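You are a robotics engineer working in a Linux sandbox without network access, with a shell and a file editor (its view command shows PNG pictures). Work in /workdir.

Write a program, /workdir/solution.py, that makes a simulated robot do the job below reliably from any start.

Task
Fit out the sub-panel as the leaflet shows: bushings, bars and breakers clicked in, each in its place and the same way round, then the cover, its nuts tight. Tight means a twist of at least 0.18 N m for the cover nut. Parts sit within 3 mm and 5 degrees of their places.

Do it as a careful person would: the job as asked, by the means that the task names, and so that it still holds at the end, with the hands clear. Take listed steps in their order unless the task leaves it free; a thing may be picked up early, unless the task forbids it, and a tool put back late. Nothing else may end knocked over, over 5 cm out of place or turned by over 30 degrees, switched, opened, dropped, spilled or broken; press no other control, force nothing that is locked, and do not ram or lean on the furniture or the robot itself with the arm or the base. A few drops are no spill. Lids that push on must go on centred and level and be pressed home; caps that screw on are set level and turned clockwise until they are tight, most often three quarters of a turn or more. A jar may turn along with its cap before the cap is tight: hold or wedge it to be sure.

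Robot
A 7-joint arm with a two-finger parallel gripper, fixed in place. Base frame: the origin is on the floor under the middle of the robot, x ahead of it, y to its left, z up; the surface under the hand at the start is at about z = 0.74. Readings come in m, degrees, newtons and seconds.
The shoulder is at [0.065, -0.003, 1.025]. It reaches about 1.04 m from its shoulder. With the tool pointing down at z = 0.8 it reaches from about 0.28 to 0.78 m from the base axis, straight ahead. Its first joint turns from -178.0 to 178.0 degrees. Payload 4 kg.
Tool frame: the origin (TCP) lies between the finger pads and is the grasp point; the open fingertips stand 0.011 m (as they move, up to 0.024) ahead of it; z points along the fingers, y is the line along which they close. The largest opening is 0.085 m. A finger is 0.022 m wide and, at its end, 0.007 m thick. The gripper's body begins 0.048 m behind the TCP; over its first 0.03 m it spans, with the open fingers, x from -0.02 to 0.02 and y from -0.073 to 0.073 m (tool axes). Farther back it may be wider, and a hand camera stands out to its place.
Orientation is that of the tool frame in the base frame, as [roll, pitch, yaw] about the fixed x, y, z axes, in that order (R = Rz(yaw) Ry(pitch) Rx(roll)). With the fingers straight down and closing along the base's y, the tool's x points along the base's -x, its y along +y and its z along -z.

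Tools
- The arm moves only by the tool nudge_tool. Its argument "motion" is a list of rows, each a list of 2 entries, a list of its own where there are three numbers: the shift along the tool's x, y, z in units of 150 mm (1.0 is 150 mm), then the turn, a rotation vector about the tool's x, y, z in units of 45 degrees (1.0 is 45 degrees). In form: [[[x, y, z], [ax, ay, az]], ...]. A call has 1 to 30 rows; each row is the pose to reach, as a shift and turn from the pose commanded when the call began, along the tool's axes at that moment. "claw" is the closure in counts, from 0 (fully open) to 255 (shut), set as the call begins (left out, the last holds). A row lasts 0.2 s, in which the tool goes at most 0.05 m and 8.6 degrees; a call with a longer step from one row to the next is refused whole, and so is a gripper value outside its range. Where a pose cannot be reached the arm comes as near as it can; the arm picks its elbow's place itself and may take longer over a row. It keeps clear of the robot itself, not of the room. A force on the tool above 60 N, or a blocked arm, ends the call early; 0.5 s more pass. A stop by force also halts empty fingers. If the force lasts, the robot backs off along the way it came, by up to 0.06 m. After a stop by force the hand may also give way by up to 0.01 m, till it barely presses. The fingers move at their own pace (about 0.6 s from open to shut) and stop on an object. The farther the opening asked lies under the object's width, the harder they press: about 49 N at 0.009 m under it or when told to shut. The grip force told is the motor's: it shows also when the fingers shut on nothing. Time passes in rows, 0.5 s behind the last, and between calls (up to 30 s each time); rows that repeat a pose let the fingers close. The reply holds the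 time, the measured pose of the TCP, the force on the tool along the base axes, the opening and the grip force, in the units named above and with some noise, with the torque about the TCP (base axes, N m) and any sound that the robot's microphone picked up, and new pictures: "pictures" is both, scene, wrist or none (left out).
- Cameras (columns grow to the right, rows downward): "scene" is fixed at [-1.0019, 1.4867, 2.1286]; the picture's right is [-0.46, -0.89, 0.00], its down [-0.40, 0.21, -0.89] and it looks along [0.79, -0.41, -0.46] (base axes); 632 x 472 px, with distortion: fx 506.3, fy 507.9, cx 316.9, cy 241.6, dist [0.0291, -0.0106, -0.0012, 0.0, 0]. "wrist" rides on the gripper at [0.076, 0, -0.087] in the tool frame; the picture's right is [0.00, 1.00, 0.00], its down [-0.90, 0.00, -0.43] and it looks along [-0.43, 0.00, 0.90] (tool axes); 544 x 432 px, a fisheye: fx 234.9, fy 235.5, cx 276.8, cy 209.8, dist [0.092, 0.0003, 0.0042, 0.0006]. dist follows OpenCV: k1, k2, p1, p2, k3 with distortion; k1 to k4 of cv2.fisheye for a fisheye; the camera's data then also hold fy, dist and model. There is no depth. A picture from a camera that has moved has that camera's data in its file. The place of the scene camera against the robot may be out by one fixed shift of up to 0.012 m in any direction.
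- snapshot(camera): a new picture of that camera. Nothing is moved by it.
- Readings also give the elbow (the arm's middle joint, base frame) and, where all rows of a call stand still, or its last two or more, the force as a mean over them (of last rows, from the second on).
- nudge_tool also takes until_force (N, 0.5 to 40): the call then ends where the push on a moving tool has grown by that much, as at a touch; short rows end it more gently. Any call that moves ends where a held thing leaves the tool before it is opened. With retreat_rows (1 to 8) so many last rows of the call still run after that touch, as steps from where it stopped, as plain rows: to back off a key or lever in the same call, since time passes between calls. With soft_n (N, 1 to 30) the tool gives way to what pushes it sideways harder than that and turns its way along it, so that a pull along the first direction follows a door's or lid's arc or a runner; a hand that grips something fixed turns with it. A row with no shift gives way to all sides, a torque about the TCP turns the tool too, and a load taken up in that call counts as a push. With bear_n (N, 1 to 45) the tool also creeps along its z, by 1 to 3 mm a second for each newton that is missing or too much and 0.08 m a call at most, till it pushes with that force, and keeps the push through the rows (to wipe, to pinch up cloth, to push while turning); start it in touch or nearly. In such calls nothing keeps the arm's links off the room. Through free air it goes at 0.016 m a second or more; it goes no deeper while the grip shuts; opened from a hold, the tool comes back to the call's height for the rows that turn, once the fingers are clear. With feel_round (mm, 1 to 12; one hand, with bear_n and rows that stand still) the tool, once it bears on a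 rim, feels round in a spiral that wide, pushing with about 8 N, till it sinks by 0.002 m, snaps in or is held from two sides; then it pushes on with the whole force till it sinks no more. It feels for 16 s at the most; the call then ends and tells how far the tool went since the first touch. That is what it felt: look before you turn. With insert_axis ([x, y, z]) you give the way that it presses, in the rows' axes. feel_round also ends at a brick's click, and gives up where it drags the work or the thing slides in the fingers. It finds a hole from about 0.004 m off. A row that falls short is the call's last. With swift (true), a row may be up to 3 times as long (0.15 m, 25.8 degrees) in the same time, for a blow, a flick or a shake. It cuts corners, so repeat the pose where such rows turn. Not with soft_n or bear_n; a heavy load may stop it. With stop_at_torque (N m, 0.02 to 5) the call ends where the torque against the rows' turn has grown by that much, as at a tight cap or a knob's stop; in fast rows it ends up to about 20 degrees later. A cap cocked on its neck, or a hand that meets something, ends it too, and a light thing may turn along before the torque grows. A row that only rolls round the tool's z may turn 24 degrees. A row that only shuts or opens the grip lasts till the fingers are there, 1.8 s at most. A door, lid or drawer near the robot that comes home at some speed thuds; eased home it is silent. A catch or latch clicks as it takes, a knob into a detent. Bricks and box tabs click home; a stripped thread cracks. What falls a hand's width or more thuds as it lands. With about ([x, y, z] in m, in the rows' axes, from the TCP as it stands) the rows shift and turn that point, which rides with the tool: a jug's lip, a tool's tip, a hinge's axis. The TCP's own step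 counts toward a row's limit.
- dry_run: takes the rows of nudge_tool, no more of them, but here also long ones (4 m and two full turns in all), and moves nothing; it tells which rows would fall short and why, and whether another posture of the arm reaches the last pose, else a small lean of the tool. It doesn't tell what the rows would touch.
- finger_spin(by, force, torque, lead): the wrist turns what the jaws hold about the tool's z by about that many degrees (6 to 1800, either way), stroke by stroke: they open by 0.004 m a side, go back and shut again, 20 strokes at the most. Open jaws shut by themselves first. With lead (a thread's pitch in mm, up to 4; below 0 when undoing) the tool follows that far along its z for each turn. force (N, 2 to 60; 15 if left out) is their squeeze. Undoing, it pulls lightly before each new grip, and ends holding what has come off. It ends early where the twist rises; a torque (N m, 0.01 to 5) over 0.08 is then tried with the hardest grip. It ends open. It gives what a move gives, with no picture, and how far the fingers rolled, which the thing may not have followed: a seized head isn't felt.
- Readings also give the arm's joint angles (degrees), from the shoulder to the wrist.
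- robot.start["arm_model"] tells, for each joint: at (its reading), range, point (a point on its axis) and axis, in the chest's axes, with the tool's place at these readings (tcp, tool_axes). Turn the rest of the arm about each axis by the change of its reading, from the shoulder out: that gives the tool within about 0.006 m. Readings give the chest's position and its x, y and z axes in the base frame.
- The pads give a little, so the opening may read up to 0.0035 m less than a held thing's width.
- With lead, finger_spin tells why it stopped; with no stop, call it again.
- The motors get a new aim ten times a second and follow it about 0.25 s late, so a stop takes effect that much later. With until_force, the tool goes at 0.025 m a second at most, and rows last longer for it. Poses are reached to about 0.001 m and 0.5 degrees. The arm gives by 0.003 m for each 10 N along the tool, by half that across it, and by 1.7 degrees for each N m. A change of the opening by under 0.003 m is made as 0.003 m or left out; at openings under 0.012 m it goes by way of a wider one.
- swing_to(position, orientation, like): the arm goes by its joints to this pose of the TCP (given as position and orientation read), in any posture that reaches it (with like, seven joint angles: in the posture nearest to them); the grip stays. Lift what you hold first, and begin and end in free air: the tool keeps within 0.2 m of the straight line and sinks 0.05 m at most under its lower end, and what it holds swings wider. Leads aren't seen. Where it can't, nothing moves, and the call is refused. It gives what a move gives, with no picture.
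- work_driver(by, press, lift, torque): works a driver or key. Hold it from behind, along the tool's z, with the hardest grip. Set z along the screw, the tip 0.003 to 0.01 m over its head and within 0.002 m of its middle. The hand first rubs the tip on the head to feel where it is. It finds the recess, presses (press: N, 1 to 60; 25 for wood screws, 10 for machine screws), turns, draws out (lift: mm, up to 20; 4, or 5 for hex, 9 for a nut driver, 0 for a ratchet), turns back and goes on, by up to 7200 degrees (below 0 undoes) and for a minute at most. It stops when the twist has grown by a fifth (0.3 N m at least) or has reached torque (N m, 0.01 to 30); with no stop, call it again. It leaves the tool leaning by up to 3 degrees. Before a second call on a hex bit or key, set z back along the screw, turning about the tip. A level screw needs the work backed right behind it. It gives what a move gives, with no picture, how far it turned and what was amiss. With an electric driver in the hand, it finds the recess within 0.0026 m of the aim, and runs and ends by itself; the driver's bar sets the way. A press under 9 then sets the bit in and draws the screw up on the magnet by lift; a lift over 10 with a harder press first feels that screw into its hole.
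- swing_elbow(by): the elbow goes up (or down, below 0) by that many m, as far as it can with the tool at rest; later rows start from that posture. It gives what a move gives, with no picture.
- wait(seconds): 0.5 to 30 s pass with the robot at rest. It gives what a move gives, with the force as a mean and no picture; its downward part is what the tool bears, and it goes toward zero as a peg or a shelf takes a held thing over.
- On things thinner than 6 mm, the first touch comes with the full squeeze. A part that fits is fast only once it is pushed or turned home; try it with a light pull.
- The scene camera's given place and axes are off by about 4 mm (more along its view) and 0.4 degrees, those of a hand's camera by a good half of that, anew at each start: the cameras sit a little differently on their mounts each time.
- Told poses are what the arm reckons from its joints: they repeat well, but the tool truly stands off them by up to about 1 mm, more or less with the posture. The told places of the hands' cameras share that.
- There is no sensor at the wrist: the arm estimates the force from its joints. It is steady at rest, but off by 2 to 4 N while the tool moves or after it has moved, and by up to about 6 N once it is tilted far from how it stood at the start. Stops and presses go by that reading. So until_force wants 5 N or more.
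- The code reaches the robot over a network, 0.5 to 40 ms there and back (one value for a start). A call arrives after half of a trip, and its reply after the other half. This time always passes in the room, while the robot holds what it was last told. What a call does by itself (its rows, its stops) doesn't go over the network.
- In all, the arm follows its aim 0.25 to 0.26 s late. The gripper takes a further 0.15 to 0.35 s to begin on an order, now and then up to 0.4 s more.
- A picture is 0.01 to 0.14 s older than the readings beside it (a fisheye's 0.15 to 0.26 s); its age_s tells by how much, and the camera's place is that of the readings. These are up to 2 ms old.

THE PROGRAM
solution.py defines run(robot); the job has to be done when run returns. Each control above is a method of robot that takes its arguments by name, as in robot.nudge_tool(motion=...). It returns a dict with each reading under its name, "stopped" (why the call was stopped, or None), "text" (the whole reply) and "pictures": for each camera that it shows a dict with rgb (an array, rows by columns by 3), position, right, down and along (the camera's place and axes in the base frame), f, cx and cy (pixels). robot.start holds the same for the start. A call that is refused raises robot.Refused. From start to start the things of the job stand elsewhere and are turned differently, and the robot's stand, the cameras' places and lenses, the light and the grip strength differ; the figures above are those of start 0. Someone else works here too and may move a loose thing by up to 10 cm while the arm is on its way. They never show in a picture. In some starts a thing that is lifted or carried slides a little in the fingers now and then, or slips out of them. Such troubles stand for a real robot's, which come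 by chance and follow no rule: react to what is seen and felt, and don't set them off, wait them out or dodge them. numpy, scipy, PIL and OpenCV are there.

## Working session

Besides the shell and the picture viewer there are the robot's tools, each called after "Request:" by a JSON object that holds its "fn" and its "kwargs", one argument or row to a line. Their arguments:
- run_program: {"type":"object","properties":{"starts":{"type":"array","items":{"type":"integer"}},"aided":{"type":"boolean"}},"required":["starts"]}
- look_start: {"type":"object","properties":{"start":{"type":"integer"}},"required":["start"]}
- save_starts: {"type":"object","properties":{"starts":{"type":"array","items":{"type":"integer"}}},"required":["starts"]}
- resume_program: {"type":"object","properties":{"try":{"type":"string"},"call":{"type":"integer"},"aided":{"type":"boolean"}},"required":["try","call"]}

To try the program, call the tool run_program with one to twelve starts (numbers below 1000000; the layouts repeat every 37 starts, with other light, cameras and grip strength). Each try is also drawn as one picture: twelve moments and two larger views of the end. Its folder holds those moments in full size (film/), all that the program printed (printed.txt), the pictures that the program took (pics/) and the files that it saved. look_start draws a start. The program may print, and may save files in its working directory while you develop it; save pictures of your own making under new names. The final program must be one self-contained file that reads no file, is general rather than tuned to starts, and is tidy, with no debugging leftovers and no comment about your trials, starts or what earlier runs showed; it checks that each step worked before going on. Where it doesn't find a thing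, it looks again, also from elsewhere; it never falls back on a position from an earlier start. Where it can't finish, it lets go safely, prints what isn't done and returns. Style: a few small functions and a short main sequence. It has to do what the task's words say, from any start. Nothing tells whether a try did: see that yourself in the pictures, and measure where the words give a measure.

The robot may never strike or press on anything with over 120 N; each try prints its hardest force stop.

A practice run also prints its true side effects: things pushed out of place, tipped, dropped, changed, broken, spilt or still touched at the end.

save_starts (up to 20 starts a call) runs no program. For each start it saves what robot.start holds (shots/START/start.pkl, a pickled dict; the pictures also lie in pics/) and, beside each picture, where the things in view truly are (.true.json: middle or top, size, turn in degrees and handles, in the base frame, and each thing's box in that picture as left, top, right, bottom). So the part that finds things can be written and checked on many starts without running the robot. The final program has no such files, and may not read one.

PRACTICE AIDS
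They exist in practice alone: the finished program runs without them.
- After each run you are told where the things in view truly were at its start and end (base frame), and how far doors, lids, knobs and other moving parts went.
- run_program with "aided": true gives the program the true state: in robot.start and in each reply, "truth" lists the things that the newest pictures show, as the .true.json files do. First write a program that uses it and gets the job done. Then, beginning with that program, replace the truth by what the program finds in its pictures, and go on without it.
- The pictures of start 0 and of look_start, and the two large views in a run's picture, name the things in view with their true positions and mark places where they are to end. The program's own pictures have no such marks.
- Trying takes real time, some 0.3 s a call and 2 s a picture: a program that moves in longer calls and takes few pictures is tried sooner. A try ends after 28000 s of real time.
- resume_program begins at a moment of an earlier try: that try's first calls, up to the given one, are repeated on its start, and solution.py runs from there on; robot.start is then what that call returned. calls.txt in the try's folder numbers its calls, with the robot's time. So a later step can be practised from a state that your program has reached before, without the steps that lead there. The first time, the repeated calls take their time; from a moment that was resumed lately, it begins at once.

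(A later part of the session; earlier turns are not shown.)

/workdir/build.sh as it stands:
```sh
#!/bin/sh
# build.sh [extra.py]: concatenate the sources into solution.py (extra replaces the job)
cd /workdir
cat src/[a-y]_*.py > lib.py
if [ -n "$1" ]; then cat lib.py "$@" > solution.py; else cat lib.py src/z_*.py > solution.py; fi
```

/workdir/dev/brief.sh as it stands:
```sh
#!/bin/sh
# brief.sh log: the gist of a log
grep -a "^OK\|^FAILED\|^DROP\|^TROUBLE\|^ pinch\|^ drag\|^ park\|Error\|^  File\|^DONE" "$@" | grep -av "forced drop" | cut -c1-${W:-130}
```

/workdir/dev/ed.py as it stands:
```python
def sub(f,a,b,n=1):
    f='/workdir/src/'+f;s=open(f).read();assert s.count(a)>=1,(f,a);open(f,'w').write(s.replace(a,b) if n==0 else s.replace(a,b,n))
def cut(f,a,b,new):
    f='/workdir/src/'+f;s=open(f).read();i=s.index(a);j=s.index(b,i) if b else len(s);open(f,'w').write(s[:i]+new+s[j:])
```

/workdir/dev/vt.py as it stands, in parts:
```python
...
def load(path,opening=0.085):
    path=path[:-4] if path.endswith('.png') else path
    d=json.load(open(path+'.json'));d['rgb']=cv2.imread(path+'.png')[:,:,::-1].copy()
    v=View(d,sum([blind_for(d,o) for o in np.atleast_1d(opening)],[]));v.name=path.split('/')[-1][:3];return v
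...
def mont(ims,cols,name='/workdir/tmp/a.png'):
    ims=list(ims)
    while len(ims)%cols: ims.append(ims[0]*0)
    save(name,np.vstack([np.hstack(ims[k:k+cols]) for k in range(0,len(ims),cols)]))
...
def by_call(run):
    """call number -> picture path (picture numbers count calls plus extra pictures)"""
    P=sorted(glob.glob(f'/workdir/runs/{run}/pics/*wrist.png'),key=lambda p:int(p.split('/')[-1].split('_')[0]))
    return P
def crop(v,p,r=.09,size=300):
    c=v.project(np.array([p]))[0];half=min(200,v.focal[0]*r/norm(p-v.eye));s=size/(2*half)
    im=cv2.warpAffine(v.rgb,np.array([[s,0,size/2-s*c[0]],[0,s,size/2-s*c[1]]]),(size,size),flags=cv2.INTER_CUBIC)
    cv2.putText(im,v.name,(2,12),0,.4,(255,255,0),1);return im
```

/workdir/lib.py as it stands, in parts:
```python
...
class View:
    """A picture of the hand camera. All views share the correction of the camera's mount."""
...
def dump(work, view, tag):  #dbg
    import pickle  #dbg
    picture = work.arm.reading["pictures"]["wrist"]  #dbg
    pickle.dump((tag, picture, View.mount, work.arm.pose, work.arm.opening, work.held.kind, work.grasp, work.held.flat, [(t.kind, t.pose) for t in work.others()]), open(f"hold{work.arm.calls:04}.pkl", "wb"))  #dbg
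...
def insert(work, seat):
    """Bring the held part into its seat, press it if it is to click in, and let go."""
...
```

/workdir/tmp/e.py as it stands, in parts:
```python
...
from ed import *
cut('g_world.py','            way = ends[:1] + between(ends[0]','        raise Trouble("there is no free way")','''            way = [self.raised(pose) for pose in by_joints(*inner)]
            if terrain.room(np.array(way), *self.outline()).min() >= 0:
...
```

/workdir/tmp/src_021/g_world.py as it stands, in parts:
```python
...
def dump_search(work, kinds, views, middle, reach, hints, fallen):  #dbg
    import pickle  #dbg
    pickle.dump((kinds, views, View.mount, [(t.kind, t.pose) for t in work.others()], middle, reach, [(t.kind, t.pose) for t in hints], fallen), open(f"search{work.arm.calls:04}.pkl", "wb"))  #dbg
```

Request:
{"fn": "run_program", "kwargs": {
  "starts": [9,10,11,12,13,15,16,17,18,19,21,24]
}}

```text
start 9: the program ran to its end; ended at 457 s after 157 calls; force stops 0; side effects: none; picture: runs/021_start9/film.png
truly, at the start (base frame, m): sub-panel can middle [0.451, 0.47, 0.781], turned 44.0 degrees; panel cover middle [0.23, 0.678, 0.769], turned -20.0 degrees; double breaker middle [0.573, 0.216, 0.787], turned -45.0 degrees; lighting breaker middle [0.665, 0.276, 0.787], turned -45.0 degrees; cover nut middle [-0.018, 0.641, 0.747], turned -149.0 degrees; arc fault breaker middle [0.591, 0.349, 0.787], turned -45.0 degrees; outlet breaker middle [0.738, 0.202, 0.787], turned -45.0 degrees; lighting breaker middle [0.52, 0.27, 0.787], turned -45.0 degrees; cable bushing middle [0.555, 0.102, 0.759], turned 28.0 degrees; outlet breaker middle [0.628, 0.313, 0.787], turned -45.0 degrees; arc fault breaker middle [0.701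, 0.239, 0.787], turned -45.0 degrees; ground bar middle [0.632, 0.115, 0.752], turned -48.0 degrees; neutral bar middle [0.663, 0.164, 0.756], turned -45.0 degrees; cable bushing middle [0.435, 0.183, 0.76], turned -142.0 degrees; cable bushing middle [0.783, 0.313, 0.753], turned 143.0 degrees; cover nut middle [0.032, 0.605, 0.753], turned -156.0 degrees
truly, at the end (base frame, m): sub-panel can middle [0.451, 0.47, 0.781], turned 44.0 degrees; panel cover middle [0.277, 0.661, 0.792], turned -8.0 degrees; double breaker middle [0.573, 0.216, 0.787], turned -45.0 degrees; lighting breaker middle [0.665, 0.276, 0.787], turned -45.0 degrees; cover nut middle [-0.018, 0.641, 0.747], turned -149.0 degrees; arc fault breaker middle [0.591, 0.349, 0.787], turned -45.0 degrees; outlet breaker middle [0.738, 0.202, 0.787], turned -45.0 degrees; lighting breaker middle [0.52, 0.27, 0.787], turned -45.0 degrees; cable bushing middle [0.555, 0.102, 0.759], turned 28.0 degrees; outlet breaker middle [0.628, 0.313, 0.787], turned -45.0 degrees; arc fault breaker middle [0.701, 0.239, 0.787], turned -45.0 degrees; ground bar middle [0.632, 0.115, 0.752], turned -48.0 degrees; neutral bar middle [0.663, 0.164, 0.756], turned -45.0 degrees; cable bushing middle [0.435, 0.183, 0.76], turned -142.0 degrees; cable bushing middle [0.783, 0.313, 0.753], turned 143.0 degrees; cover nut middle [0.229, 0.527, 0.759], turned 97.0 degrees

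start 10: the program ran to its end; ended at 438 s after 143 calls; force stops 0; side effects: none; picture: runs/021_start10/film.png
truly, at the start (base frame, m): sub-panel can middle [0.438, 0.467, 0.781], turned -52.0 degrees; panel cover middle [0.196, 0.644, 0.769], turned -48.0 degrees; double breaker middle [0.573, 0.216, 0.787], turned -45.0 degrees; lighting breaker middle [0.665, 0.276, 0.787], turned -45.0 degrees; cover nut middle [0.005, 0.615, 0.753], turned -116.0 degrees; arc fault breaker middle [0.591, 0.349, 0.787], turned -45.0 degrees; outlet breaker middle [0.765, 0.133, 0.756], turned -45.0 degrees; lighting breaker middle [0.52, 0.269, 0.787], turned -45.0 degrees; cable bushing middle [0.618, 0.064, 0.76], turned -128.0 degrees; outlet breaker middle [0.628, 0.313, 0.787], turned -45.0 degrees; arc fault breaker middle [0.778, 0.302, 0.752], turned 41.0 degrees; ground bar middle [0.624, 0.125, 0.756], turned -45.0 degrees; neutral bar middle [0.663, 0.164, 0.756], turned -45.0 degrees; cable bushing middle [0.493, 0.166, 0.759], turned 47.0 degrees; cable bushing middle [0.534, 0.099, 0.759], turned -79.0 degrees; cover nut middle [0.104, 0.519, 0.753], turned -48.0 degrees
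truly, at the end (base frame, m): sub-panel can middle [0.438, 0.467, 0.781], turned -52.0 degrees; panel cover middle [0.195, 0.643, 0.769], turned -48.0 degrees; double breaker middle [0.573, 0.216, 0.787], turned -45.0 degrees; lighting breaker middle [0.665, 0.276, 0.787], turned -45.0 degrees; cover nut middle [0.005, 0.615, 0.753], turned -116.0 degrees; arc fault breaker middle [0.591, 0.349, 0.787], turned -45.0 degrees; outlet breaker middle [0.765, 0.133, 0.756], turned -45.0 degrees; lighting breaker middle [0.52, 0.269, 0.787], turned -45.0 degrees; cable bushing middle [0.618, 0.064, 0.76], turned -128.0 degrees; outlet breaker middle [0.628, 0.313, 0.787], turned -45.0 degrees; arc fault breaker middle [0.778, 0.302, 0.752], turned 41.0 degrees; ground bar middle [0.624, 0.125, 0.756], turned -45.0 degrees; neutral bar middle [0.663, 0.164, 0.756], turned -45.0 degrees; cable bushing middle [0.493, 0.166, 0.759], turned 47.0 degrees; cable bushing middle [0.534, 0.099, 0.759], turned -79.0 degrees; cover nut middle [0.104, 0.519, 0.753], turned -48.0 degrees

start 11: the program ran to its end; ended at 455 s after 148 calls; force stops 0; side effects: none; picture: runs/021_start11/film.png
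truly, at the start (base frame, m): sub-panel can middle [0.628, 0.033, 0.781], turned 93.0 degrees; panel cover middle [0.637, 0.353, 0.767], turned 92.0 degrees; double breaker middle [0.727, -0.296, 0.765], turned -68.0 degrees; lighting breaker middle [0.613, -0.27, 0.787], turned -90.0 degrees; cover nut middle [0.411, 0.437, 0.753], turned -90.0 degrees; arc fault breaker middle [0.614, -0.166, 0.787], turned -90.0 degrees; outlet breaker middle [0.464, -0.44, 0.756], turned -90.0 degrees; lighting breaker middle [0.506, -0.227, 0.787], turned -104.0 degrees; cable bushing middle [0.409, -0.348, 0.764], turned -91.0 degrees; outlet breaker middle [0.632, -0.442, 0.756], turned -92.0 degrees; arc fault breaker middle [0.612, -0.322, 0.787], turned -90.0 degrees; ground bar middle [0.477, -0.347, 0.756], turned -90.0 degrees; neutral bar middle [0.532, -0.347, 0.756], turned -90.0 degrees; cable bushing middle [0.445, -0.194, 0.759], turned -103.0 degrees; cable bushing middle [0.41, -0.268, 0.764], turned -91.0 degrees; cover nut middle [0.411, 0.317, 0.753], turned -90.0 degrees
truly, at the end (base frame, m): sub-panel can middle [0.628, 0.033, 0.781], turned 93.0 degrees; panel cover middle [0.668, 0.215, 0.806], turned 90.0 degrees; double breaker middle [0.727, -0.296, 0.765], turned -68.0 degrees; lighting breaker middle [0.613, -0.27, 0.787], turned -90.0 degrees; cover nut middle [0.411, 0.437, 0.753], turned -90.0 degrees; arc fault breaker middle [0.614, -0.166, 0.787], turned -90.0 degrees; outlet breaker middle [0.464, -0.44, 0.756], turned -90.0 degrees; lighting breaker middle [0.506, -0.227, 0.787], turned -104.0 degrees; cable bushing middle [0.409, -0.348, 0.764], turned -91.0 degrees; outlet breaker middle [0.632, -0.442, 0.756], turned -92.0 degrees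; arc fault breaker middle [0.612, -0.322, 0.787], turned -90.0 degrees; ground bar middle [0.477, -0.347, 0.756], turned -90.0 degrees; neutral bar middle [0.532, -0.347, 0.756], turned -90.0 degrees; cable bushing middle [0.445, -0.194, 0.759], turned -103.0 degrees; cable bushing middle [0.41, -0.268, 0.764], turned -91.0 degrees; cover nut middle [0.411, 0.317, 0.753], turned -90.0 degrees

start 12: the program ran to its end; ended at 458 s after 154 calls; force stops 0; side effects: none; picture: runs/021_start12/film.png
truly, at the start (base frame, m): sub-panel can middle [0.613, 0.152, 0.781], turned -89.0 degrees; panel cover middle [0.589, 0.504, 0.766], turned 4.0 degrees; double breaker middle [0.719, -0.177, 0.765], turned -26.0 degrees; lighting breaker middle [0.615, -0.125, 0.787], turned -90.0 degrees; cover nut middle [0.394, 0.618, 0.747], turned 96.0 degrees; arc fault breaker middle [0.615, -0.021, 0.787], turned -90.0 degrees; outlet breaker middle [0.403, -0.32, 0.752], turned -24.0 degrees; lighting breaker middle [0.508, -0.027, 0.787], turned -90.0 degrees; cable bushing middle [0.428, -0.182, 0.759], turned 49.0 degrees; outlet breaker middle [0.541, -0.293, 0.756], turned -86.0 degrees; arc fault breaker middle [0.615, -0.177, 0.787], turned -90.0 degrees; ground bar middle [0.48, -0.203, 0.756], turned -90.0 degrees; neutral bar middle [0.533, -0.161, 0.752], turned -41.0 degrees; cable bushing middle [0.395, -0.018, 0.759], turned -99.0 degrees; cable bushing middle [0.412, -0.125, 0.764], turned -90.0 degrees; cover nut middle [0.407, 0.424, 0.753], turned -94.0 degrees
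truly, at the end (base frame, m): sub-panel can middle [0.613, 0.152, 0.781], turned -89.0 degrees; panel cover middle [0.643, 0.242, 0.832], turned -66.0 degrees; double breaker middle [0.719, -0.177, 0.765], turned -26.0 degrees; lighting breaker middle [0.615, -0.125, 0.787], turned -90.0 degrees; cover nut middle [0.394, 0.618, 0.747], turned 96.0 degrees; arc fault breaker middle [0.615, -0.021, 0.787], turned -90.0 degrees; outlet breaker middle [0.403, -0.32, 0.752], turned -24.0 degrees; lighting breaker middle [0.508, -0.027, 0.787], turned -90.0 degrees; cable bushing middle [0.428, -0.182, 0.759], turned 49.0 degrees; outlet breaker middle [0.541, -0.293, 0.756], turned -86.0 degrees; ground bar middle [0.48, -0.203, 0.756], turned -90.0 degrees; neutral bar middle [0.533, -0.161, 0.752], turned -41.0 degrees; cable bushing middle [0.395, -0.018, 0.759], turned -99.0 degrees; cable bushing middle [0.412, -0.125, 0.764], turned -90.0 degrees; cover nut middle [0.407, 0.424, 0.753], turned -94.0 degrees; cover nut middle [0.41, 0.493, 0.753], turned 21.0 degrees

start 13: the program ran to its end; ended at 786 s after 292 calls; force stops 0; side effects: none; picture: runs/021_start13/film.png
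truly, at the start (base frame, m): sub-panel can middle [0.61, 0.02, 0.781], turned -90.0 degrees; panel cover middle [0.595, 0.33, 0.769], turned 30.0 degrees; double breaker middle [0.508, -0.253, 0.787], turned -90.0 degrees; lighting breaker middle [0.74, -0.339, 0.752], turned 173.0 degrees; cover nut middle [0.41, 0.426, 0.753], turned 30.0 degrees; arc fault breaker middle [0.615, -0.171, 0.787], turned -90.0 degrees; outlet breaker middle [0.616, -0.453, 0.752], turned 87.0 degrees; lighting breaker middle [0.508, -0.177, 0.787], turned -90.0 degrees; cable bushing middle [0.412, -0.355, 0.764], turned -90.0 degrees; outlet breaker middle [0.615, -0.223, 0.787], turned -90.0 degrees; arc fault breaker middle [0.615, -0.327, 0.787], turned -90.0 degrees; ground bar middle [0.488, -0.369, 0.752], turned -28.0 degrees; neutral bar middle [0.712, -0.249, 0.746], turned 39.0 degrees; cable bushing middle [0.412, -0.195, 0.764], turned -90.0 degrees; cable bushing middle [0.419, -0.308, 0.759], turned 61.0 degrees; cover nut middle [0.403, 0.285, 0.753], turned -90.0 degrees
truly, at the end (base frame, m): sub-panel can middle [0.61, 0.02, 0.781], turned -90.0 degrees; panel cover middle [0.595, 0.33, 0.769], turned 30.0 degrees; double breaker middle [0.513, -0.215, 0.791], turned -90.0 degrees; lighting breaker middle [0.74, -0.339, 0.752], turned 173.0 degrees; cover nut middle [0.41, 0.426, 0.753], turned 30.0 degrees; arc fault breaker middle [0.615, -0.171, 0.787], turned -90.0 degrees; outlet breaker middle [0.616, -0.453, 0.752], turned 87.0 degrees; lighting breaker middle [0.536, -0.118, 0.78], turned -91.0 degrees; cable bushing middle [0.411, -0.355, 0.764], turned -90.0 degrees; outlet breaker middle [0.615, -0.223, 0.787], turned -90.0 degrees; arc fault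 breaker middle [0.615, -0.327, 0.787], turned -90.0 degrees; ground bar middle [0.678, -0.028, 0.781], turned -90.0 degrees; neutral bar middle [0.666, -0.067, 0.79], turned 110.0 degrees; cable bushing middle [0.412, -0.195, 0.764], turned -90.0 degrees; cable bushing middle [0.419, -0.308, 0.759], turned 61.0 degrees; cover nut middle [0.403, 0.285, 0.753], turned -90.0 degrees

start 15: the program ran to its end; ended at 697 s after 251 calls; force stops 0; side effects: none; picture: runs/021_start15/film.png
truly, at the start (base frame, m): sub-panel can middle [0.602, 0.159, 0.781], turned -89.0 degrees; panel cover middle [0.608, 0.444, 0.769], turned 14.0 degrees; double breaker middle [0.508, -0.103, 0.787], turned -90.0 degrees; lighting breaker middle [0.712, -0.09, 0.752], turned -94.0 degrees; cover nut middle [0.404, 0.581, 0.754], turned 37.0 degrees; arc fault breaker middle [0.615, -0.021, 0.787], turned -90.0 degrees; outlet breaker middle [0.621, -0.299, 0.78], turned -108.0 degrees; lighting breaker middle [0.508, -0.027, 0.787], turned -90.0 degrees; cable bushing middle [0.412, -0.205, 0.764], turned -90.0 degrees; outlet breaker middle [0.615, -0.073, 0.787], turned -90.0 degrees; arc fault breaker middle [0.615, -0.177, 0.787], turned -90.0 degrees; ground bar middle [0.48, -0.203, 0.756], turned -90.0 degrees; neutral bar middle [0.535, -0.203, 0.756], turned -90.0 degrees; cable bushing middle [0.421, -0.075, 0.76], turned 62.0 degrees; cable bushing middle [0.412, -0.125, 0.764], turned -90.0 degrees; cover nut middle [0.482, 0.619, 0.747], turned 170.0 degrees
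truly, at the end (base frame, m): sub-panel can middle [0.602, 0.159, 0.781], turned -89.0 degrees; panel cover middle [0.608, 0.444, 0.769], turned 14.0 degrees; double breaker middle [0.555, -0.01, 0.811], turned -16.0 degrees; lighting breaker middle [0.712, -0.09, 0.752], turned -94.0 degrees; cover nut middle [0.404, 0.581, 0.754], turned 37.0 degrees; arc fault breaker middle [0.617, -0.022, 0.787], turned -90.0 degrees; outlet breaker middle [0.621, -0.299, 0.78], turned -108.0 degrees; lighting breaker middle [0.508, -0.04, 0.787], turned -109.0 degrees; cable bushing middle [0.412, -0.205, 0.764], turned -90.0 degrees; outlet breaker middle [0.615, -0.073, 0.787], turned -90.0 degrees; arc fault breaker middle [0.615, -0.177, 0.787], turned -90.0 degrees; ground bar middle [0.671, 0.112, 0.781], turned 91.0 degrees; neutral bar middle [0.67, 0.208, 0.781], turned 91.0 degrees; cable bushing middle [0.421, -0.075, 0.76], turned 62.0 degrees; cable bushing middle [0.526, 0.212, 0.773], turned 9.0 degrees; cover nut middle [0.482, 0.619, 0.747], turned 170.0 degrees

start 16: the program ran to its end; ended at 783 s after 284 calls; force stops 0; side effects: none; picture: runs/021_start16/film.png
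truly, at the start (base frame, m): sub-panel can middle [0.614, 0.126, 0.781], turned -93.0 degrees; panel cover middle [0.598, 0.441, 0.769], turned -14.0 degrees; double breaker middle [0.502, -0.149, 0.787], turned -93.0 degrees; lighting breaker middle [0.608, -0.176, 0.787], turned -93.0 degrees; cover nut middle [0.397, 0.57, 0.747], turned -121.0 degrees; arc fault breaker middle [0.613, -0.072, 0.787], turned -93.0 degrees; outlet breaker middle [0.616, -0.342, 0.756], turned -93.0 degrees; lighting breaker middle [0.506, -0.073, 0.787], turned -93.0 degrees; cable bushing middle [0.463, -0.229, 0.759], turned 23.0 degrees; outlet breaker middle [0.61, -0.124, 0.787], turned -93.0 degrees; arc fault breaker middle [0.605, -0.228, 0.787], turned -93.0 degrees; ground bar middle [0.721, -0.237, 0.746], turned -84.0 degrees; neutral bar middle [0.407, -0.278, 0.752], turned -174.0 degrees; cable bushing middle [0.4, -0.12, 0.761], turned -161.0 degrees; cable bushing middle [0.391, -0.2, 0.759], turned -122.0 degrees; cover nut middle [0.409, 0.389, 0.753], turned -85.0 degrees
truly, at the end (base frame, m): sub-panel can middle [0.614, 0.126, 0.781], turned -93.0 degrees; panel cover middle [0.598, 0.441, 0.769], turned -14.0 degrees; double breaker middle [0.59, -0.045, 0.787], turned -93.0 degrees; lighting breaker middle [0.608, -0.181, 0.788], turned -92.0 degrees; cover nut middle [0.397, 0.57, 0.747], turned -121.0 degrees; arc fault breaker middle [0.612, -0.103, 0.785], turned -92.0 degrees; outlet breaker middle [0.616, -0.342, 0.756], turned -93.0 degrees; lighting breaker middle [0.506, -0.073, 0.787], turned -93.0 degrees; cable bushing middle [0.54, 0.19, 0.772], turned -16.0 degrees; outlet breaker middle [0.61, -0.144, 0.788], turned -93.0 degrees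; arc fault breaker middle [0.605, -0.228, 0.787], turned -93.0 degrees; ground bar middle [0.676, 0.053, 0.786], turned -100.0 degrees; neutral bar middle [0.431, -0.392, 0.746], turned 90.0 degrees; cable bushing middle [0.4, -0.12, 0.76], turned -161.0 degrees; cable bushing middle [0.391, -0.2, 0.759], turned -122.0 degrees; cover nut middle [0.409, 0.389, 0.753], turned -85.0 degrees

start 17: the program ran to its end; ended at 685 s after 247 calls; force stops 0; side effects: none; picture: runs/021_start17/film.png
truly, at the start (base frame, m): sub-panel can middle [0.61, 0.12, 0.781], turned -90.0 degrees; panel cover middle [0.599, 0.502, 0.768], turned -106.0 degrees; double breaker middle [0.508, -0.156, 0.787], turned -89.0 degrees; lighting breaker middle [0.711, -0.226, 0.756], turned -20.0 degrees; cover nut middle [0.4, 0.506, 0.753], turned -89.0 degrees; arc fault breaker middle [0.614, -0.073, 0.787], turned -89.0 degrees; outlet breaker middle [0.607, -0.343, 0.756], turned -90.0 degrees; lighting breaker middle [0.507, -0.08, 0.787], turned -89.0 degrees; cable bushing middle [0.472, -0.277, 0.759], turned -92.0 degrees; outlet breaker middle [0.474, -0.362, 0.752], turned 23.0 degrees; arc fault breaker middle [0.623, -0.209, 0.786], turned 158.0 degrees; ground bar middle [0.478, -0.225, 0.752], turned -30.0 degrees; neutral bar middle [0.536, -0.256, 0.756], turned -89.0 degrees; cable bushing middle [0.412, -0.099, 0.764], turned -89.0 degrees; cable bushing middle [0.412, -0.221, 0.759], turned 20.0 degrees; cover nut middle [0.42, 0.563, 0.75], turned -147.0 degrees
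truly, at the end (base frame, m): sub-panel can middle [0.61, 0.12, 0.781], turned -90.0 degrees; panel cover middle [0.599, 0.502, 0.768], turned -106.0 degrees; double breaker middle [0.61, 0.196, 0.794], turned -90.0 degrees; lighting breaker middle [0.711, -0.226, 0.756], turned -20.0 degrees; cover nut middle [0.4, 0.506, 0.753], turned -89.0 degrees; arc fault breaker middle [0.614, -0.073, 0.787], turned -89.0 degrees; outlet breaker middle [0.607, -0.343, 0.756], turned -90.0 degrees; lighting breaker middle [0.645, 0.027, 0.796], turned -72.0 degrees; cable bushing middle [0.472, -0.277, 0.759], turned -92.0 degrees; outlet breaker middle [0.474, -0.362, 0.752], turned 23.0 degrees; arc fault breaker middle [0.623, -0.209, 0.786], turned 158.0 degrees; ground bar middle [0.478, -0.228, 0.752], turned -31.0 degrees; neutral bar middle [0.678, 0.168, 0.781], turned -90.0 degrees; cable bushing middle [0.41, -0.102, 0.768], turned -83.0 degrees; cable bushing middle [0.411, -0.22, 0.759], turned 23.0 degrees; cover nut middle [0.42, 0.563, 0.75], turned -147.0 degrees

start 18: the program ran to its end; ended at 856 s after 310 calls; force stops 0; side effects: none; picture: runs/021_start18/film.png
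truly, at the start (base frame, m): sub-panel can middle [0.633, 0.113, 0.781], turned 9.0 degrees; panel cover middle [0.645, 0.39, 0.769], turned -5.0 degrees; double breaker middle [0.558, -0.153, 0.787], turned -90.0 degrees; lighting breaker middle [0.776, -0.246, 0.752], turned 94.0 degrees; cover nut middle [0.446, 0.394, 0.753], turned -96.0 degrees; arc fault breaker middle [0.665, -0.071, 0.787], turned -90.0 degrees; outlet breaker middle [0.665, -0.279, 0.787], turned -90.0 degrees; lighting breaker middle [0.549, -0.372, 0.752], turned 79.0 degrees; cable bushing middle [0.439, -0.232, 0.76], turned -11.0 degrees; outlet breaker middle [0.665, -0.123, 0.787], turned -90.0 degrees; arc fault breaker middle [0.665, -0.227, 0.787], turned -90.0 degrees; ground bar middle [0.53, -0.253, 0.756], turned -90.0 degrees; neutral bar middle [0.585, -0.253, 0.756], turned -90.0 degrees; cable bushing middle [0.462, -0.095, 0.764], turned -90.0 degrees; cable bushing middle [0.734, -0.145, 0.757], turned 97.0 degrees; cover nut middle [0.439, 0.45, 0.753], turned -62.0 degrees
truly, at the end (base frame, m): sub-panel can middle [0.633, 0.113, 0.781], turned 9.0 degrees; panel cover middle [0.645, 0.39, 0.769], turned -5.0 degrees; double breaker middle [0.558, 0.102, 0.794], turned 9.0 degrees; lighting breaker middle [0.776, -0.246, 0.752], turned 94.0 degrees; cover nut middle [0.446, 0.394, 0.753], turned -96.0 degrees; arc fault breaker middle [0.665, -0.071, 0.787], turned -90.0 degrees; outlet breaker middle [0.723, 0.092, 0.781], turned 136.0 degrees; lighting breaker middle [0.655, 0.133, 0.774], turned 137.0 degrees; cable bushing middle [0.439, -0.232, 0.76], turned -11.0 degrees; outlet breaker middle [0.665, -0.123, 0.787], turned -90.0 degrees; arc fault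 breaker middle [0.664, -0.2, 0.788], turned -75.0 degrees; ground bar middle [0.671, 0.188, 0.78], turned -172.0 degrees; neutral bar middle [0.585, -0.253, 0.756], turned -90.0 degrees; cable bushing middle [0.586, 0.028, 0.771], turned -172.0 degrees; cable bushing middle [0.735, -0.144, 0.757], turned 99.0 degrees; cover nut middle [0.439, 0.45, 0.753], turned -62.0 degrees

start 19: the program ran to its end; ended at 970 s after 355 calls; force stops 0; side effects: none; picture: runs/021_start19/film.png
truly, at the start (base frame, m): sub-panel can middle [0.713, 0.064, 0.781], turned -84.0 degrees; panel cover middle [0.671, 0.378, 0.769], turned 93.0 degrees; double breaker middle [0.608, -0.203, 0.787], turned -90.0 degrees; lighting breaker middle [0.817, -0.283, 0.752], turned -15.0 degrees; cover nut middle [0.517, 0.476, 0.753], turned -96.0 degrees; arc fault breaker middle [0.715, -0.121, 0.787], turned -90.0 degrees; outlet breaker middle [0.729, -0.398, 0.752], turned -117.0 degrees; lighting breaker middle [0.608, -0.127, 0.787], turned -90.0 degrees; cable bushing middle [0.804, -0.169, 0.753], turned -175.0 degrees; outlet breaker middle [0.715, -0.173, 0.787], turned -90.0 degrees; arc fault breaker middle [0.715, -0.277, 0.787], turned -90.0 degrees; ground bar middle [0.58, -0.303, 0.756], turned -90.0 degrees; neutral bar middle [0.635, -0.303, 0.756], turned -90.0 degrees; cable bushing middle [0.512, -0.145, 0.764], turned -90.0 degrees; cable bushing middle [0.525, -0.336, 0.759], turned 86.0 degrees; cover nut middle [0.503, 0.371, 0.753], turned -9.0 degrees
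truly, at the end (base frame, m): sub-panel can middle [0.713, 0.064, 0.781], turned -84.0 degrees; panel cover middle [0.671, 0.378, 0.769], turned 93.0 degrees; double breaker middle [0.617, -0.164, 0.792], turned -90.0 degrees; lighting breaker middle [0.817, -0.283, 0.752], turned -15.0 degrees; arc fault breaker middle [0.719, 0.024, 0.774], turned 102.0 degrees; outlet breaker middle [0.729, -0.398, 0.752], turned -117.0 degrees; lighting breaker middle [0.641, -0.083, 0.792], turned -84.0 degrees; cable bushing middle [0.804, -0.169, 0.753], turned -175.0 degrees; outlet breaker middle [0.715, 0.052, 0.826], turned -84.0 degrees; arc fault breaker middle [0.715, -0.277, 0.787], turned -90.0 degrees; ground bar middle [0.785, 0.023, 0.78], turned -84.0 degrees; neutral bar middle [0.635, -0.303, 0.756], turned -90.0 degrees; cable bushing middle [0.63, 0.115, 0.771], turned -17.0 degrees; cable bushing middle [0.636, 0.055, 0.771], turned 131.0 degrees; breaker board middle [0.62, -0.225, 0.748], turned -90.0 degrees

start 21: the program ran to its end; ended at 1013 s after 388 calls; force stops 0; side effects: none; picture: runs/021_start21/film.png
truly, at the start (base frame, m): sub-panel can middle [0.532, 0.127, 0.781], turned 81.0 degrees; panel cover middle [0.549, 0.501, 0.767], turned 160.0 degrees; double breaker middle [0.458, -0.153, 0.787], turned -90.0 degrees; lighting breaker middle [0.565, -0.175, 0.787], turned -90.0 degrees; cover nut middle [0.344, 0.565, 0.747], turned 119.0 degrees; arc fault breaker middle [0.565, -0.071, 0.787], turned -90.0 degrees; outlet breaker middle [0.577, -0.344, 0.756], turned -102.0 degrees; lighting breaker middle [0.458, -0.077, 0.787], turned -90.0 degrees; cable bushing middle [0.343, -0.221, 0.759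], turned 21.0 degrees; outlet breaker middle [0.458, -0.366, 0.752], turned -85.0 degrees; arc fault breaker middle [0.674, -0.215, 0.752], turned -167.0 degrees; ground bar middle [0.43, -0.253, 0.756], turned -90.0 degrees; neutral bar middle [0.567, -0.238, 0.752], turned 81.0 degrees; cable bushing middle [0.373, -0.126, 0.759], turned -167.0 degrees; cable bushing middle [0.653, -0.134, 0.753], turned 11.0 degrees; cover nut middle [0.353, 0.385, 0.753], turned -90.0 degrees
truly, at the end (base frame, m): sub-panel can middle [0.538, 0.151, 0.781], turned 83.0 degrees; panel cover middle [0.55, 0.508, 0.767], turned 158.0 degrees; double breaker middle [0.521, -0.022, 0.789], turned 174.0 degrees; lighting breaker middle [0.564, -0.185, 0.787], turned -92.0 degrees; cover nut middle [0.344, 0.574, 0.747], turned 120.0 degrees; arc fault breaker middle [0.532, 0.163, 0.774], turned -180.0 degrees; outlet breaker middle [0.574, -0.359, 0.752], turned -102.0 degrees; lighting breaker middle [0.607, 0.164, 0.791], turned 121.0 degrees; cable bushing middle [0.614, 0.141, 0.771], turned 32.0 degrees; outlet breaker middle [0.47, -0.423, 0.752], turned -126.0 degrees; arc fault breaker middle [0.674, -0.215, 0.752], turned -167.0 degrees; neutral bar middle [0.564, -0.244, 0.752], turned 80.0 degrees; cable bushing middle [0.372, -0.128, 0.759], turned -156.0 degrees; cable bushing middle [0.606, 0.081, 0.771], turned 71.0 degrees; cover nut middle [0.352, 0.395, 0.753], turned -91.0 degrees; cover nut middle [0.339, 0.472, 0.753], turned 178.0 degrees

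start 24: the program ran to its end; ended at 849 s after 300 calls; force stops 0; side effects: none; picture: runs/021_start24/film.png
truly, at the start (base frame, m): sub-panel can middle [0.615, 0.02, 0.781], turned -82.0 degrees; panel cover middle [0.568, 0.439, 0.766], turned 99.0 degrees; double breaker middle [0.508, -0.253, 0.787], turned -90.0 degrees; lighting breaker middle [0.537, -0.363, 0.758], turned 115.0 degrees; cover nut middle [0.385, 0.441, 0.754], turned -109.0 degrees; arc fault breaker middle [0.615, -0.171, 0.787], turned -90.0 degrees; outlet breaker middle [0.602, -0.444, 0.756], turned -90.0 degrees; lighting breaker middle [0.508, -0.177, 0.787], turned -90.0 degrees; cable bushing middle [0.394, -0.325, 0.761], turned -7.0 degrees; outlet breaker middle [0.615, -0.223, 0.787], turned -90.0 degrees; arc fault breaker middle [0.621, -0.364, 0.786], turned -178.0 degrees; ground bar middle [0.48, -0.353, 0.756], turned -90.0 degrees; neutral bar middle [0.723, -0.34, 0.746], turned -70.0 degrees; cable bushing middle [0.43, -0.221, 0.759], turned 117.0 degrees; cable bushing middle [0.412, -0.275, 0.764], turned -90.0 degrees; cover nut middle [0.388, 0.286, 0.753], turned -171.0 degrees
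truly, at the end (base frame, m): sub-panel can middle [0.615, 0.02, 0.781], turned -82.0 degrees; panel cover middle [0.568, 0.439, 0.766], turned 99.0 degrees; double breaker middle [0.508, -0.253, 0.787], turned -93.0 degrees; lighting breaker middle [0.537, -0.363, 0.758], turned 115.0 degrees; arc fault breaker middle [0.628, -0.12, 0.787], turned -81.0 degrees; outlet breaker middle [0.602, -0.445, 0.756], turned -90.0 degrees; lighting breaker middle [0.551, -0.161, 0.768], turned -71.0 degrees; cable bushing middle [0.394, -0.325, 0.761], turned -8.0 degrees; outlet breaker middle [0.61, -0.027, 0.774], turned -20.0 degrees; arc fault breaker middle [0.621, -0.365, 0.786], turned -178.0 degrees; ground bar middle [0.688, -0.019, 0.78], turned -82.0 degrees; neutral bar middle [0.723, -0.34, 0.746], turned -70.0 degrees; cable bushing middle [0.43, -0.221, 0.759], turned 117.0 degrees; cable bushing middle [0.53, 0.069, 0.771], turned 48.0 degrees; cover nut middle [0.432, 0.219, 0.753], turned 102.0 degrees; breaker board middle [0.52, -0.276, 0.748], turned -90.0 degrees
```

```bash
cd /workdir; for s in 9 13 18; do echo "== $s"; W=150 dev/brief.sh runs/021_start$s/log.txt | head -24; done
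```

```text
== 9
DROP any cover call 60 [-3.0, 273.0, 107.0] 
FAILED 12 PicklingError("Can't pickle <class '<run_path>.View'>: import of module '<run_path>' failed") Traceback (most recent call last):
  File "solution.py", line 2020, in run
  File "solution.py", line 1927, in persist
  File "solution.py", line 1890, in advance
  File "solution.py", line 1866, in bring
  File "solution.py", line 1496, in find
  File "solution.py", line 1421, in add
  File "solution.py", line 1525, in dump_search
_pickle.PicklingError: Can't pickle <class '<run_path>.View'>: import of module '<run_path>' failed
DROP any nut call 91 [-115.0, 221.0, 69.0] 
FAILED 13 PicklingError("Can't pickle <class '<run_path>.View'>: import of module '<run_path>' failed") Traceback (most recent call last):
  File "solution.py", line 2020, in run
  File "solution.py", line 1927, in persist
  File "solution.py", line 1890, in advance
  File "solution.py", line 1866, in bring
  File "solution.py", line 1496, in find
  File "solution.py", line 1421, in add
  File "solution.py", line 1525, in dump_search
_pickle.PicklingError: Can't pickle <class '<run_path>.View'>: import of module '<run_path>' failed
FAILED 14 PicklingError("Can't pickle <class '<run_path>.View'>: import of module '<run_path>' failed") Traceback (most recent call last):
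  File "solution.py", line 2020, in run
  File "solution.py", line 1927, in persist
  File "solution.py", line 1890, in advance
== 13
TROUBLE call 58: a part slipped out of the fingers
FAILED 0 PicklingError("Can't pickle <class '<run_path>.View'>: import of module '<run_path>' failed") Traceback (most recent call last):
  File "solution.py", line 2020, in run
  File "solution.py", line 1927, in persist
  File "solution.py", line 1890, in advance
  File "solution.py", line 1866, in bring
  File "solution.py", line 1496, in find
  File "solution.py", line 1421, in add
  File "solution.py", line 1525, in dump_search
_pickle.PicklingError: Can't pickle <class '<run_path>.View'>: import of module '<run_path>' failed
FAILED 1 PicklingError("Can't pickle <class '<run_path>.View'>: import of module '<run_path>' failed") Traceback (most recent call last):
  File "solution.py", line 2020, in run
  File "solution.py", line 1927, in persist
  File "solution.py", line 1890, in advance
  File "solution.py", line 1866, in bring
  File "solution.py", line 1496, in find
  File "solution.py", line 1421, in add
  File "solution.py", line 1525, in dump_search
_pickle.PicklingError: Can't pickle <class '<run_path>.View'>: import of module '<run_path>' failed
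FAILED 2 PicklingError("Can't pickle <class '<run_path>.View'>: import of module '<run_path>' failed") Traceback (most recent call last):
  File "solution.py", line 2020, in run
  File "solution.py", line 1927, in persist
  File "solution.py", line 1890, in advance
  File "solution.py", line 1866, in bring
== 18
OK 0 real 705 cpu 109
FAILED 1 PicklingError("Can't pickle <class '<run_path>.View'>: import of module '<run_path>' failed") Traceback (most recent call last):
  File "solution.py", line 2020, in run
  File "solution.py", line 1927, in persist
  File "solution.py", line 1890, in advance
  File "solution.py", line 1866, in bring
  File "solution.py", line 1517, in inspect
  File "solution.py", line 1421, in add
  File "solution.py", line 1525, in dump_search
_pickle.PicklingError: Can't pickle <class '<run_path>.View'>: import of module '<run_path>' failed
OK 3 real 887 cpu 132
DROP sink double breaker call 136 [-76.0, 0.0, 121.0] snap
FAILED 5 PicklingError("Can't pickle <class '<run_path>.View'>: import of module '<run_path>' failed") Traceback (most recent call last):
  File "solution.py", line 2020, in run
  File "solution.py", line 1927, in persist
  File "solution.py", line 1890, in advance
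  File "solution.py", line 1866, in bring
  File "solution.py", line 1496, in find
  File "solution.py", line 1421, in add
  File "solution.py", line 1525, in dump_search
_pickle.PicklingError: Can't pickle <class '<run_path>.View'>: import of module '<run_path>' failed
DROP can lighting breaker call 188 [-33.0, -84.0, 145.0] snap
FAILED 6 PicklingError("Can't pickle <class '<run_path>.View'>: import of module '<run_path>' failed") Traceback (most recent call last):
  File "solution.py", line 2020, in run
```

```bash
cd /workdir && python3 - <<'E'
import sys;sys.path.insert(0,'dev')
from ed import *
sub('g_world.py',"pickle.dump((kinds, views, View.mount","pickle.dump((kinds, [vars(v) for v in views], View.mount")
E
grep -av "^  File\|^    [a-z~^]\|^_pickle\|^$\|^FAILED\|  hover\|aligned\|  hold\|  press\|  found" runs/021_start21/log.txt | tail -62 | cut -c1-150
```

```text
  entered [0.5 0.  2.6] [-0.1  0.  -0.1] [-2.59, 0.76, 5.62]
    ! 210 snap  [-9.3, -2.4, 29.8]
OK 3 real 1135 cpu 148
STEP 5 call 213 t 523.6
  inspected [-0.1  0.6  0.2] [ 0.   0.  -0.7]
 move double breaker call 219 t 533.0 cost 0.37 True w 42.0 tilt 0.0 0.0 9.5 [518.72, 51.96, 831.61]
  grip 42.0 42.0 [-0.7  0.  -0.2] [ 0.1  0.2 -0.2]
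DROP can double breaker call 233 [-136.0, -3.0, 136.0] snap
TROUBLE call 233: forced drop 233
  lost double breaker [512.9, 0.9, 915.2]
  search double breaker [512.79, 0.85, 849.69]
       ~~~~~~^^^^^^^^^^^^^^^^^^
                         ~~~~~~~~~^^^^^^
               ~~~~~~~~~~~^^^^^^^^^^^^^^^^^^^^^^^^^^^^^^^^^^^^^^^^^^^^^^^^^^
STEP 6 call 247 t 609.5
  inspected [ -0.1 -11.5   0. ] [  0.   -0.  -16.6]
 move lighting breaker call 253 t 621.6 cost 0.37 True w 42.0 tilt 0.0 0.0 9.5 [524.88, 89.56, 831.61]
  grip 42.0 42.0 [ 0.5 -0.2  0.4] [-0.   0.2  0.3]
DROP can lighting breaker call 265 [-100.0, 3.0, 136.0] snap
TROUBLE call 265: forced drop 265
  lost lighting breaker [515.7, 35.9, 915.5]
  search lighting breaker [515.44, 36.23, 839.79]
       ~~~~~~^^^^^^^^^^^^^^^^^^
                         ~~~~~~~~~^^^^^^
               ~~~~~~~~~~~^^^^^^^^^^^^^^^^^^^^^^^^^^^^^^^^^^^^^^^^^^^^^^^^^^
STEP 7 call 280 t 695.7
  inspected [ -0.2 -14.7   0. ] [-0.   0.   9.1]
 move arc fault breaker call 285 t 709.3 cost 0.37 True w 42.0 tilt 0.0 0.0 9.5 [528.99, 114.62, 831.61]
  grip 42.0 42.0 [-0.5  0.2  0.3] [ 0.1  0.2 -0.2]
DROP any arc fault breaker call 297 [-97.0, -42.0, 145.0] snap
TROUBLE call 297: forced drop 297
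  lost arc fault breaker [556.0, 32.8, 924.2]
  search arc fault breaker [555.66, 32.81, 801.08]
       ~~~~~~^^^^^^^^^^^^^^^^^^
                         ~~~~~~~~~^^^^^^
               ~~~~~~~~~~~^^^^^^^^^^^^^^^^^^^^^^^^^^^^^^^^^^^^^^^^^^^^^^^^^^
STEP 8 call 312 t 776.4
  inspected [0.2 1.1 0.8] [ 0. -0. -0.]
 move outlet breaker call 318 t 791.0 cost 10.48 False w 42.0 tilt 45.0 45.0 9.5 [443.91, -387.72, 817.92]
  grip 42.0 42.0 [0.3 0.7 0.1] [ 0.3 -0.3 -0.1]
DROP any outlet breaker call 330 [-562.0, -3.0, 60.0] snap
TROUBLE call 330: forced drop 330
  lost outlet breaker [459.5, -397.2, 824.7]
  search outlet breaker [440.63, -431.29, 778.74]
       ~~~~~~^^^^^^^^^^^^^^^^^^
                         ~~~~~~~~~^^^^^^
               ~~~~~~~~~~~^^^^^^^^^^^^^^^^^^^^^^^^^^^^^^^^^^^^^^^^^^^^^^^^^^
STEP 9 call 346 t 866.1
  search lighting breaker [469.74, -174.9, 747.75]
       ~~~~~~^^^^^^^^^^^^^^^^^^
                         ~~~~~~~~~^^^^^^
               ~~~~~~~~~~~^^^^^^^^^^^^^^^^^^^^^^^^^^^^^^^^^^^^^^^^^^^^^^^^^^
STEP 10 call 360 t 917.2
  search outlet breaker [469.74, -174.9, 747.75]
       ~~~~~~^^^^^^^^^^^^^^^^^^
                         ~~~~~~~~~^^^^^^
               ~~~~~~~~~~~^^^^^^^^^^^^^^^^^^^^^^^^^^^^^^^^^^^^^^^^^^^^^^^^^^
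STEP 11 call 373 t 961.8
  search arc fault breaker [469.74, -174.9, 747.75]
       ~~~~~~^^^^^^^^^^^^^^^^^^
                         ~~~~~~~~~^^^^^^
               ~~~~~~~~~~~^^^^^^^^^^^^^^^^^^^^^^^^^^^^^^^^^^^^^^^^^^^^^^^^^^
```

```bash
cd /workdir && cat > dev/d6.py <<'E'
from vt import *
run=sys.argv[1];lo,hi=map(int,sys.argv[2:4]);p=np.array(eval(sys.argv[4]));r=float(sys.argv[5]) if len(sys.argv)>5 else .12
V=[load(q) for q in by_call(run) if lo<=int(q.split('/')[-1].split('_')[0])<=hi]
print([(v.name,(v.eye*1000).round().tolist()) for v in V])
mont([crop(v,p,r,220) for v in V[:10]],5)
E
grep -a -n "!" runs/021_start21/log.txt | tail -3; sed -n 231,248p runs/021_start21/calls.txt | tr '\n' ';'; python3 dev/d6.py 021_start21 246 282 "(.52,0,.79)" .16
```

```text
49:    ! 111 snap  [-6.0, 0.3, 20.5]
79:    ! 177 snap  [-8.7, -0.5, 20.9]
96:    ! 210 snap  [-9.3, -2.4, 29.8]
231 562.5 s nudge_tool;232 563.6 s nudge_tool;233 564.9 s nudge_tool;234 566.2 s nudge_tool;235 567.4 s nudge_tool;236 569.3 s nudge_tool;237 570.0 s nudge_tool;238 573.5 s nudge_tool;239 574.2 s nudge_tool;240 577.6 s nudge_tool;241 578.3 s nudge_tool;242 582.0 s nudge_tool;243 582.7 s nudge_tool;244 588.9 s nudge_tool;245 589.6 s nudge_tool;246 608.4 s nudge_tool;247 609.5 s nudge_tool;248 613.8 s swing_elbow;[('250', [456.0, -153.0, 985.0]), ('253', [380.0, -286.0, 914.0]), ('259', [455.0, -77.0, 942.0]), ('272', [512.0, -91.0, 1102.0]), ('274', [590.0, 136.0, 1069.0]), ('277', [378.0, 78.0, 1070.0]), ('279', [666.0, 2.0, 1071.0]), ('281', [334.0, -103.0, 1023.0])]
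```

```bash
cd /workdir && ls && wc -l src/*.py && ls runs | tail -20 && cat dev/plan1.py dev/harness.py dev/hbuild.sh
```

```text
build.sh
data
dev
lib.py
pics
runs
shots
solution.py
src
start0
tmp
    97 src/a_geom.py
   202 src/b_shapes.py
   195 src/c_vision.py
   279 src/d_search.py
   185 src/e_arm.py
   295 src/f_plan.py
   272 src/g_world.py
   298 src/h_hands.py
   149 src/z_job.py
  1972 total
020_start22
020_start23
020_start3
020_start4
020_start5
020_start6
020_start7
020_start8
021_start10
021_start11
021_start12
021_start13
021_start15
021_start16
021_start17
021_start18
021_start19
021_start21
021_start24
021_start9
SEED, LIMIT = 0, 4800
A = [(12, 2), (13, 2), (14, 1), (15, 1), (16, 1)]
B = [(0, 2), (1, 1), (2, 2), (3, 2), (4, 2), (5, 1), (6, 1)]
C = [(0, 0), (1, 0), (3, 0), (5, 2), (6, 1), (7, 1), (8, 2), (9, 1), (10, 1), (11, 1)]
PLAN = {9: A, 10: A, 11: A, 12: A, 13: B, 15: B, 16: B, 17: B, 18: C, 19: C, 21: C, 24: C}

# ---- dev only: let parts go on purpose to exercise the recovery
import os, re, time, traceback
START = int(re.findall(r"start(\d+)", os.getcwd())[-1]) if "start" in os.getcwd() else int(time.time())
RNG = np.random.default_rng(START + SEED)
H = dict(mode=None, work=None, left=0)
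real_send = Arm.send
def send(self, poses, free=True, **options):
    work = H["work"]
    if work and work.held and H["mode"] and H["left"] and free and "bear_n" not in options and work.held.flat is not None and not H.get("busy"):
        centres = np.array([carry(inverse(work.can.pose) @ p @ inverse(work.grasp), work.held.shape.centre[None])[0] for p in poses])
        mode, value = H["mode"]; at = None
        from_can = (abs(carry(inverse(work.can.pose) @ work.origin, work.held.shape.centre[None])[0, :2]) < (0.125, 0.11)).all()
        inside = (abs(centres[:, :2]) < np.array([0.125, 0.11]) - value * 0.07 + 0.015).all(1)
        if from_can: pass
        elif mode == "can" and inside.any(): at = int(inside.argmax())
        elif mode in ("sink", "can") and "until_force" in options and (abs(centres[:, :2]) < (0.125, 0.11)).all(): at = int(value * 0.6 * len(poses))
        elif mode == "any":
            run = H["run"] + np.cumsum([gap(a, b)[0] for a, b in itertools.pairwise([self.aim] + list(poses))]); H["run"] = run[-1]
            if run[-1] > value * 0.25 + 0.02: at = int((run > value * 0.25 + 0.02).argmax())
        if at is not None:
            H["mode"], H["left"] = None, H["left"] - 1
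            at = max(at - 1, 0)
            if at: real_send(self, poses[:at], free, **options)
            rest = between(self.aim, poses[at]) + list(poses[at + 1:at + 2])
            real_send(self, rest, free, claw=int(np.clip(255 * (1 - (work.width + 0.012) / OPEN), 0, 255)))
            self.stay(3); self.grip(0)
            note("DROP", mode, work.held.kind, "call", self.calls, (centres[at] * 1000).round(), self.sounds[-20:])
            arm_drop(work.held.kind)
            raise Trouble(f"forced drop {self.calls}")
    return real_send(self, poses, free, **options)
Arm.send = send
def arm_drop(kind):
    H["mode"], H["run"] = (RNG.choice(["can", "sink", "any"], p=(.55, .15, .3)), RNG.random()), 0
def run(robot):
    work = H["work"] = Workplace(robot)
    t0 = time.time()
    persist(work, 3, Workplace.survey)
    for step, drops in PLAN[START]:
        if time.time() - t0 > LIMIT: break
        keep(work, step); H["left"] = drops; arm_drop(STEPS[step][0])
        try:
            persist(work, 14, advance, *STEPS[step])
            note("OK", step, "real", round(time.time() - t0), "cpu", round(time.process_time()))
        except Exception as error:
            note("FAILED", step, repr(error), "" if isinstance(error, Trouble) else traceback.format_exc())
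            H["left"] = 0
            with suppress(Exception): recover(work, error)
    withdraw(work)
#!/bin/sh
cd /workdir; ./build.sh; cat $1 dev/harness.py >> solution.py
sed -i 's/troubles\[str(error)\] > 6/troubles[str(error)] > (1 if "was found" in str(error) else 3)/' solution.py
```

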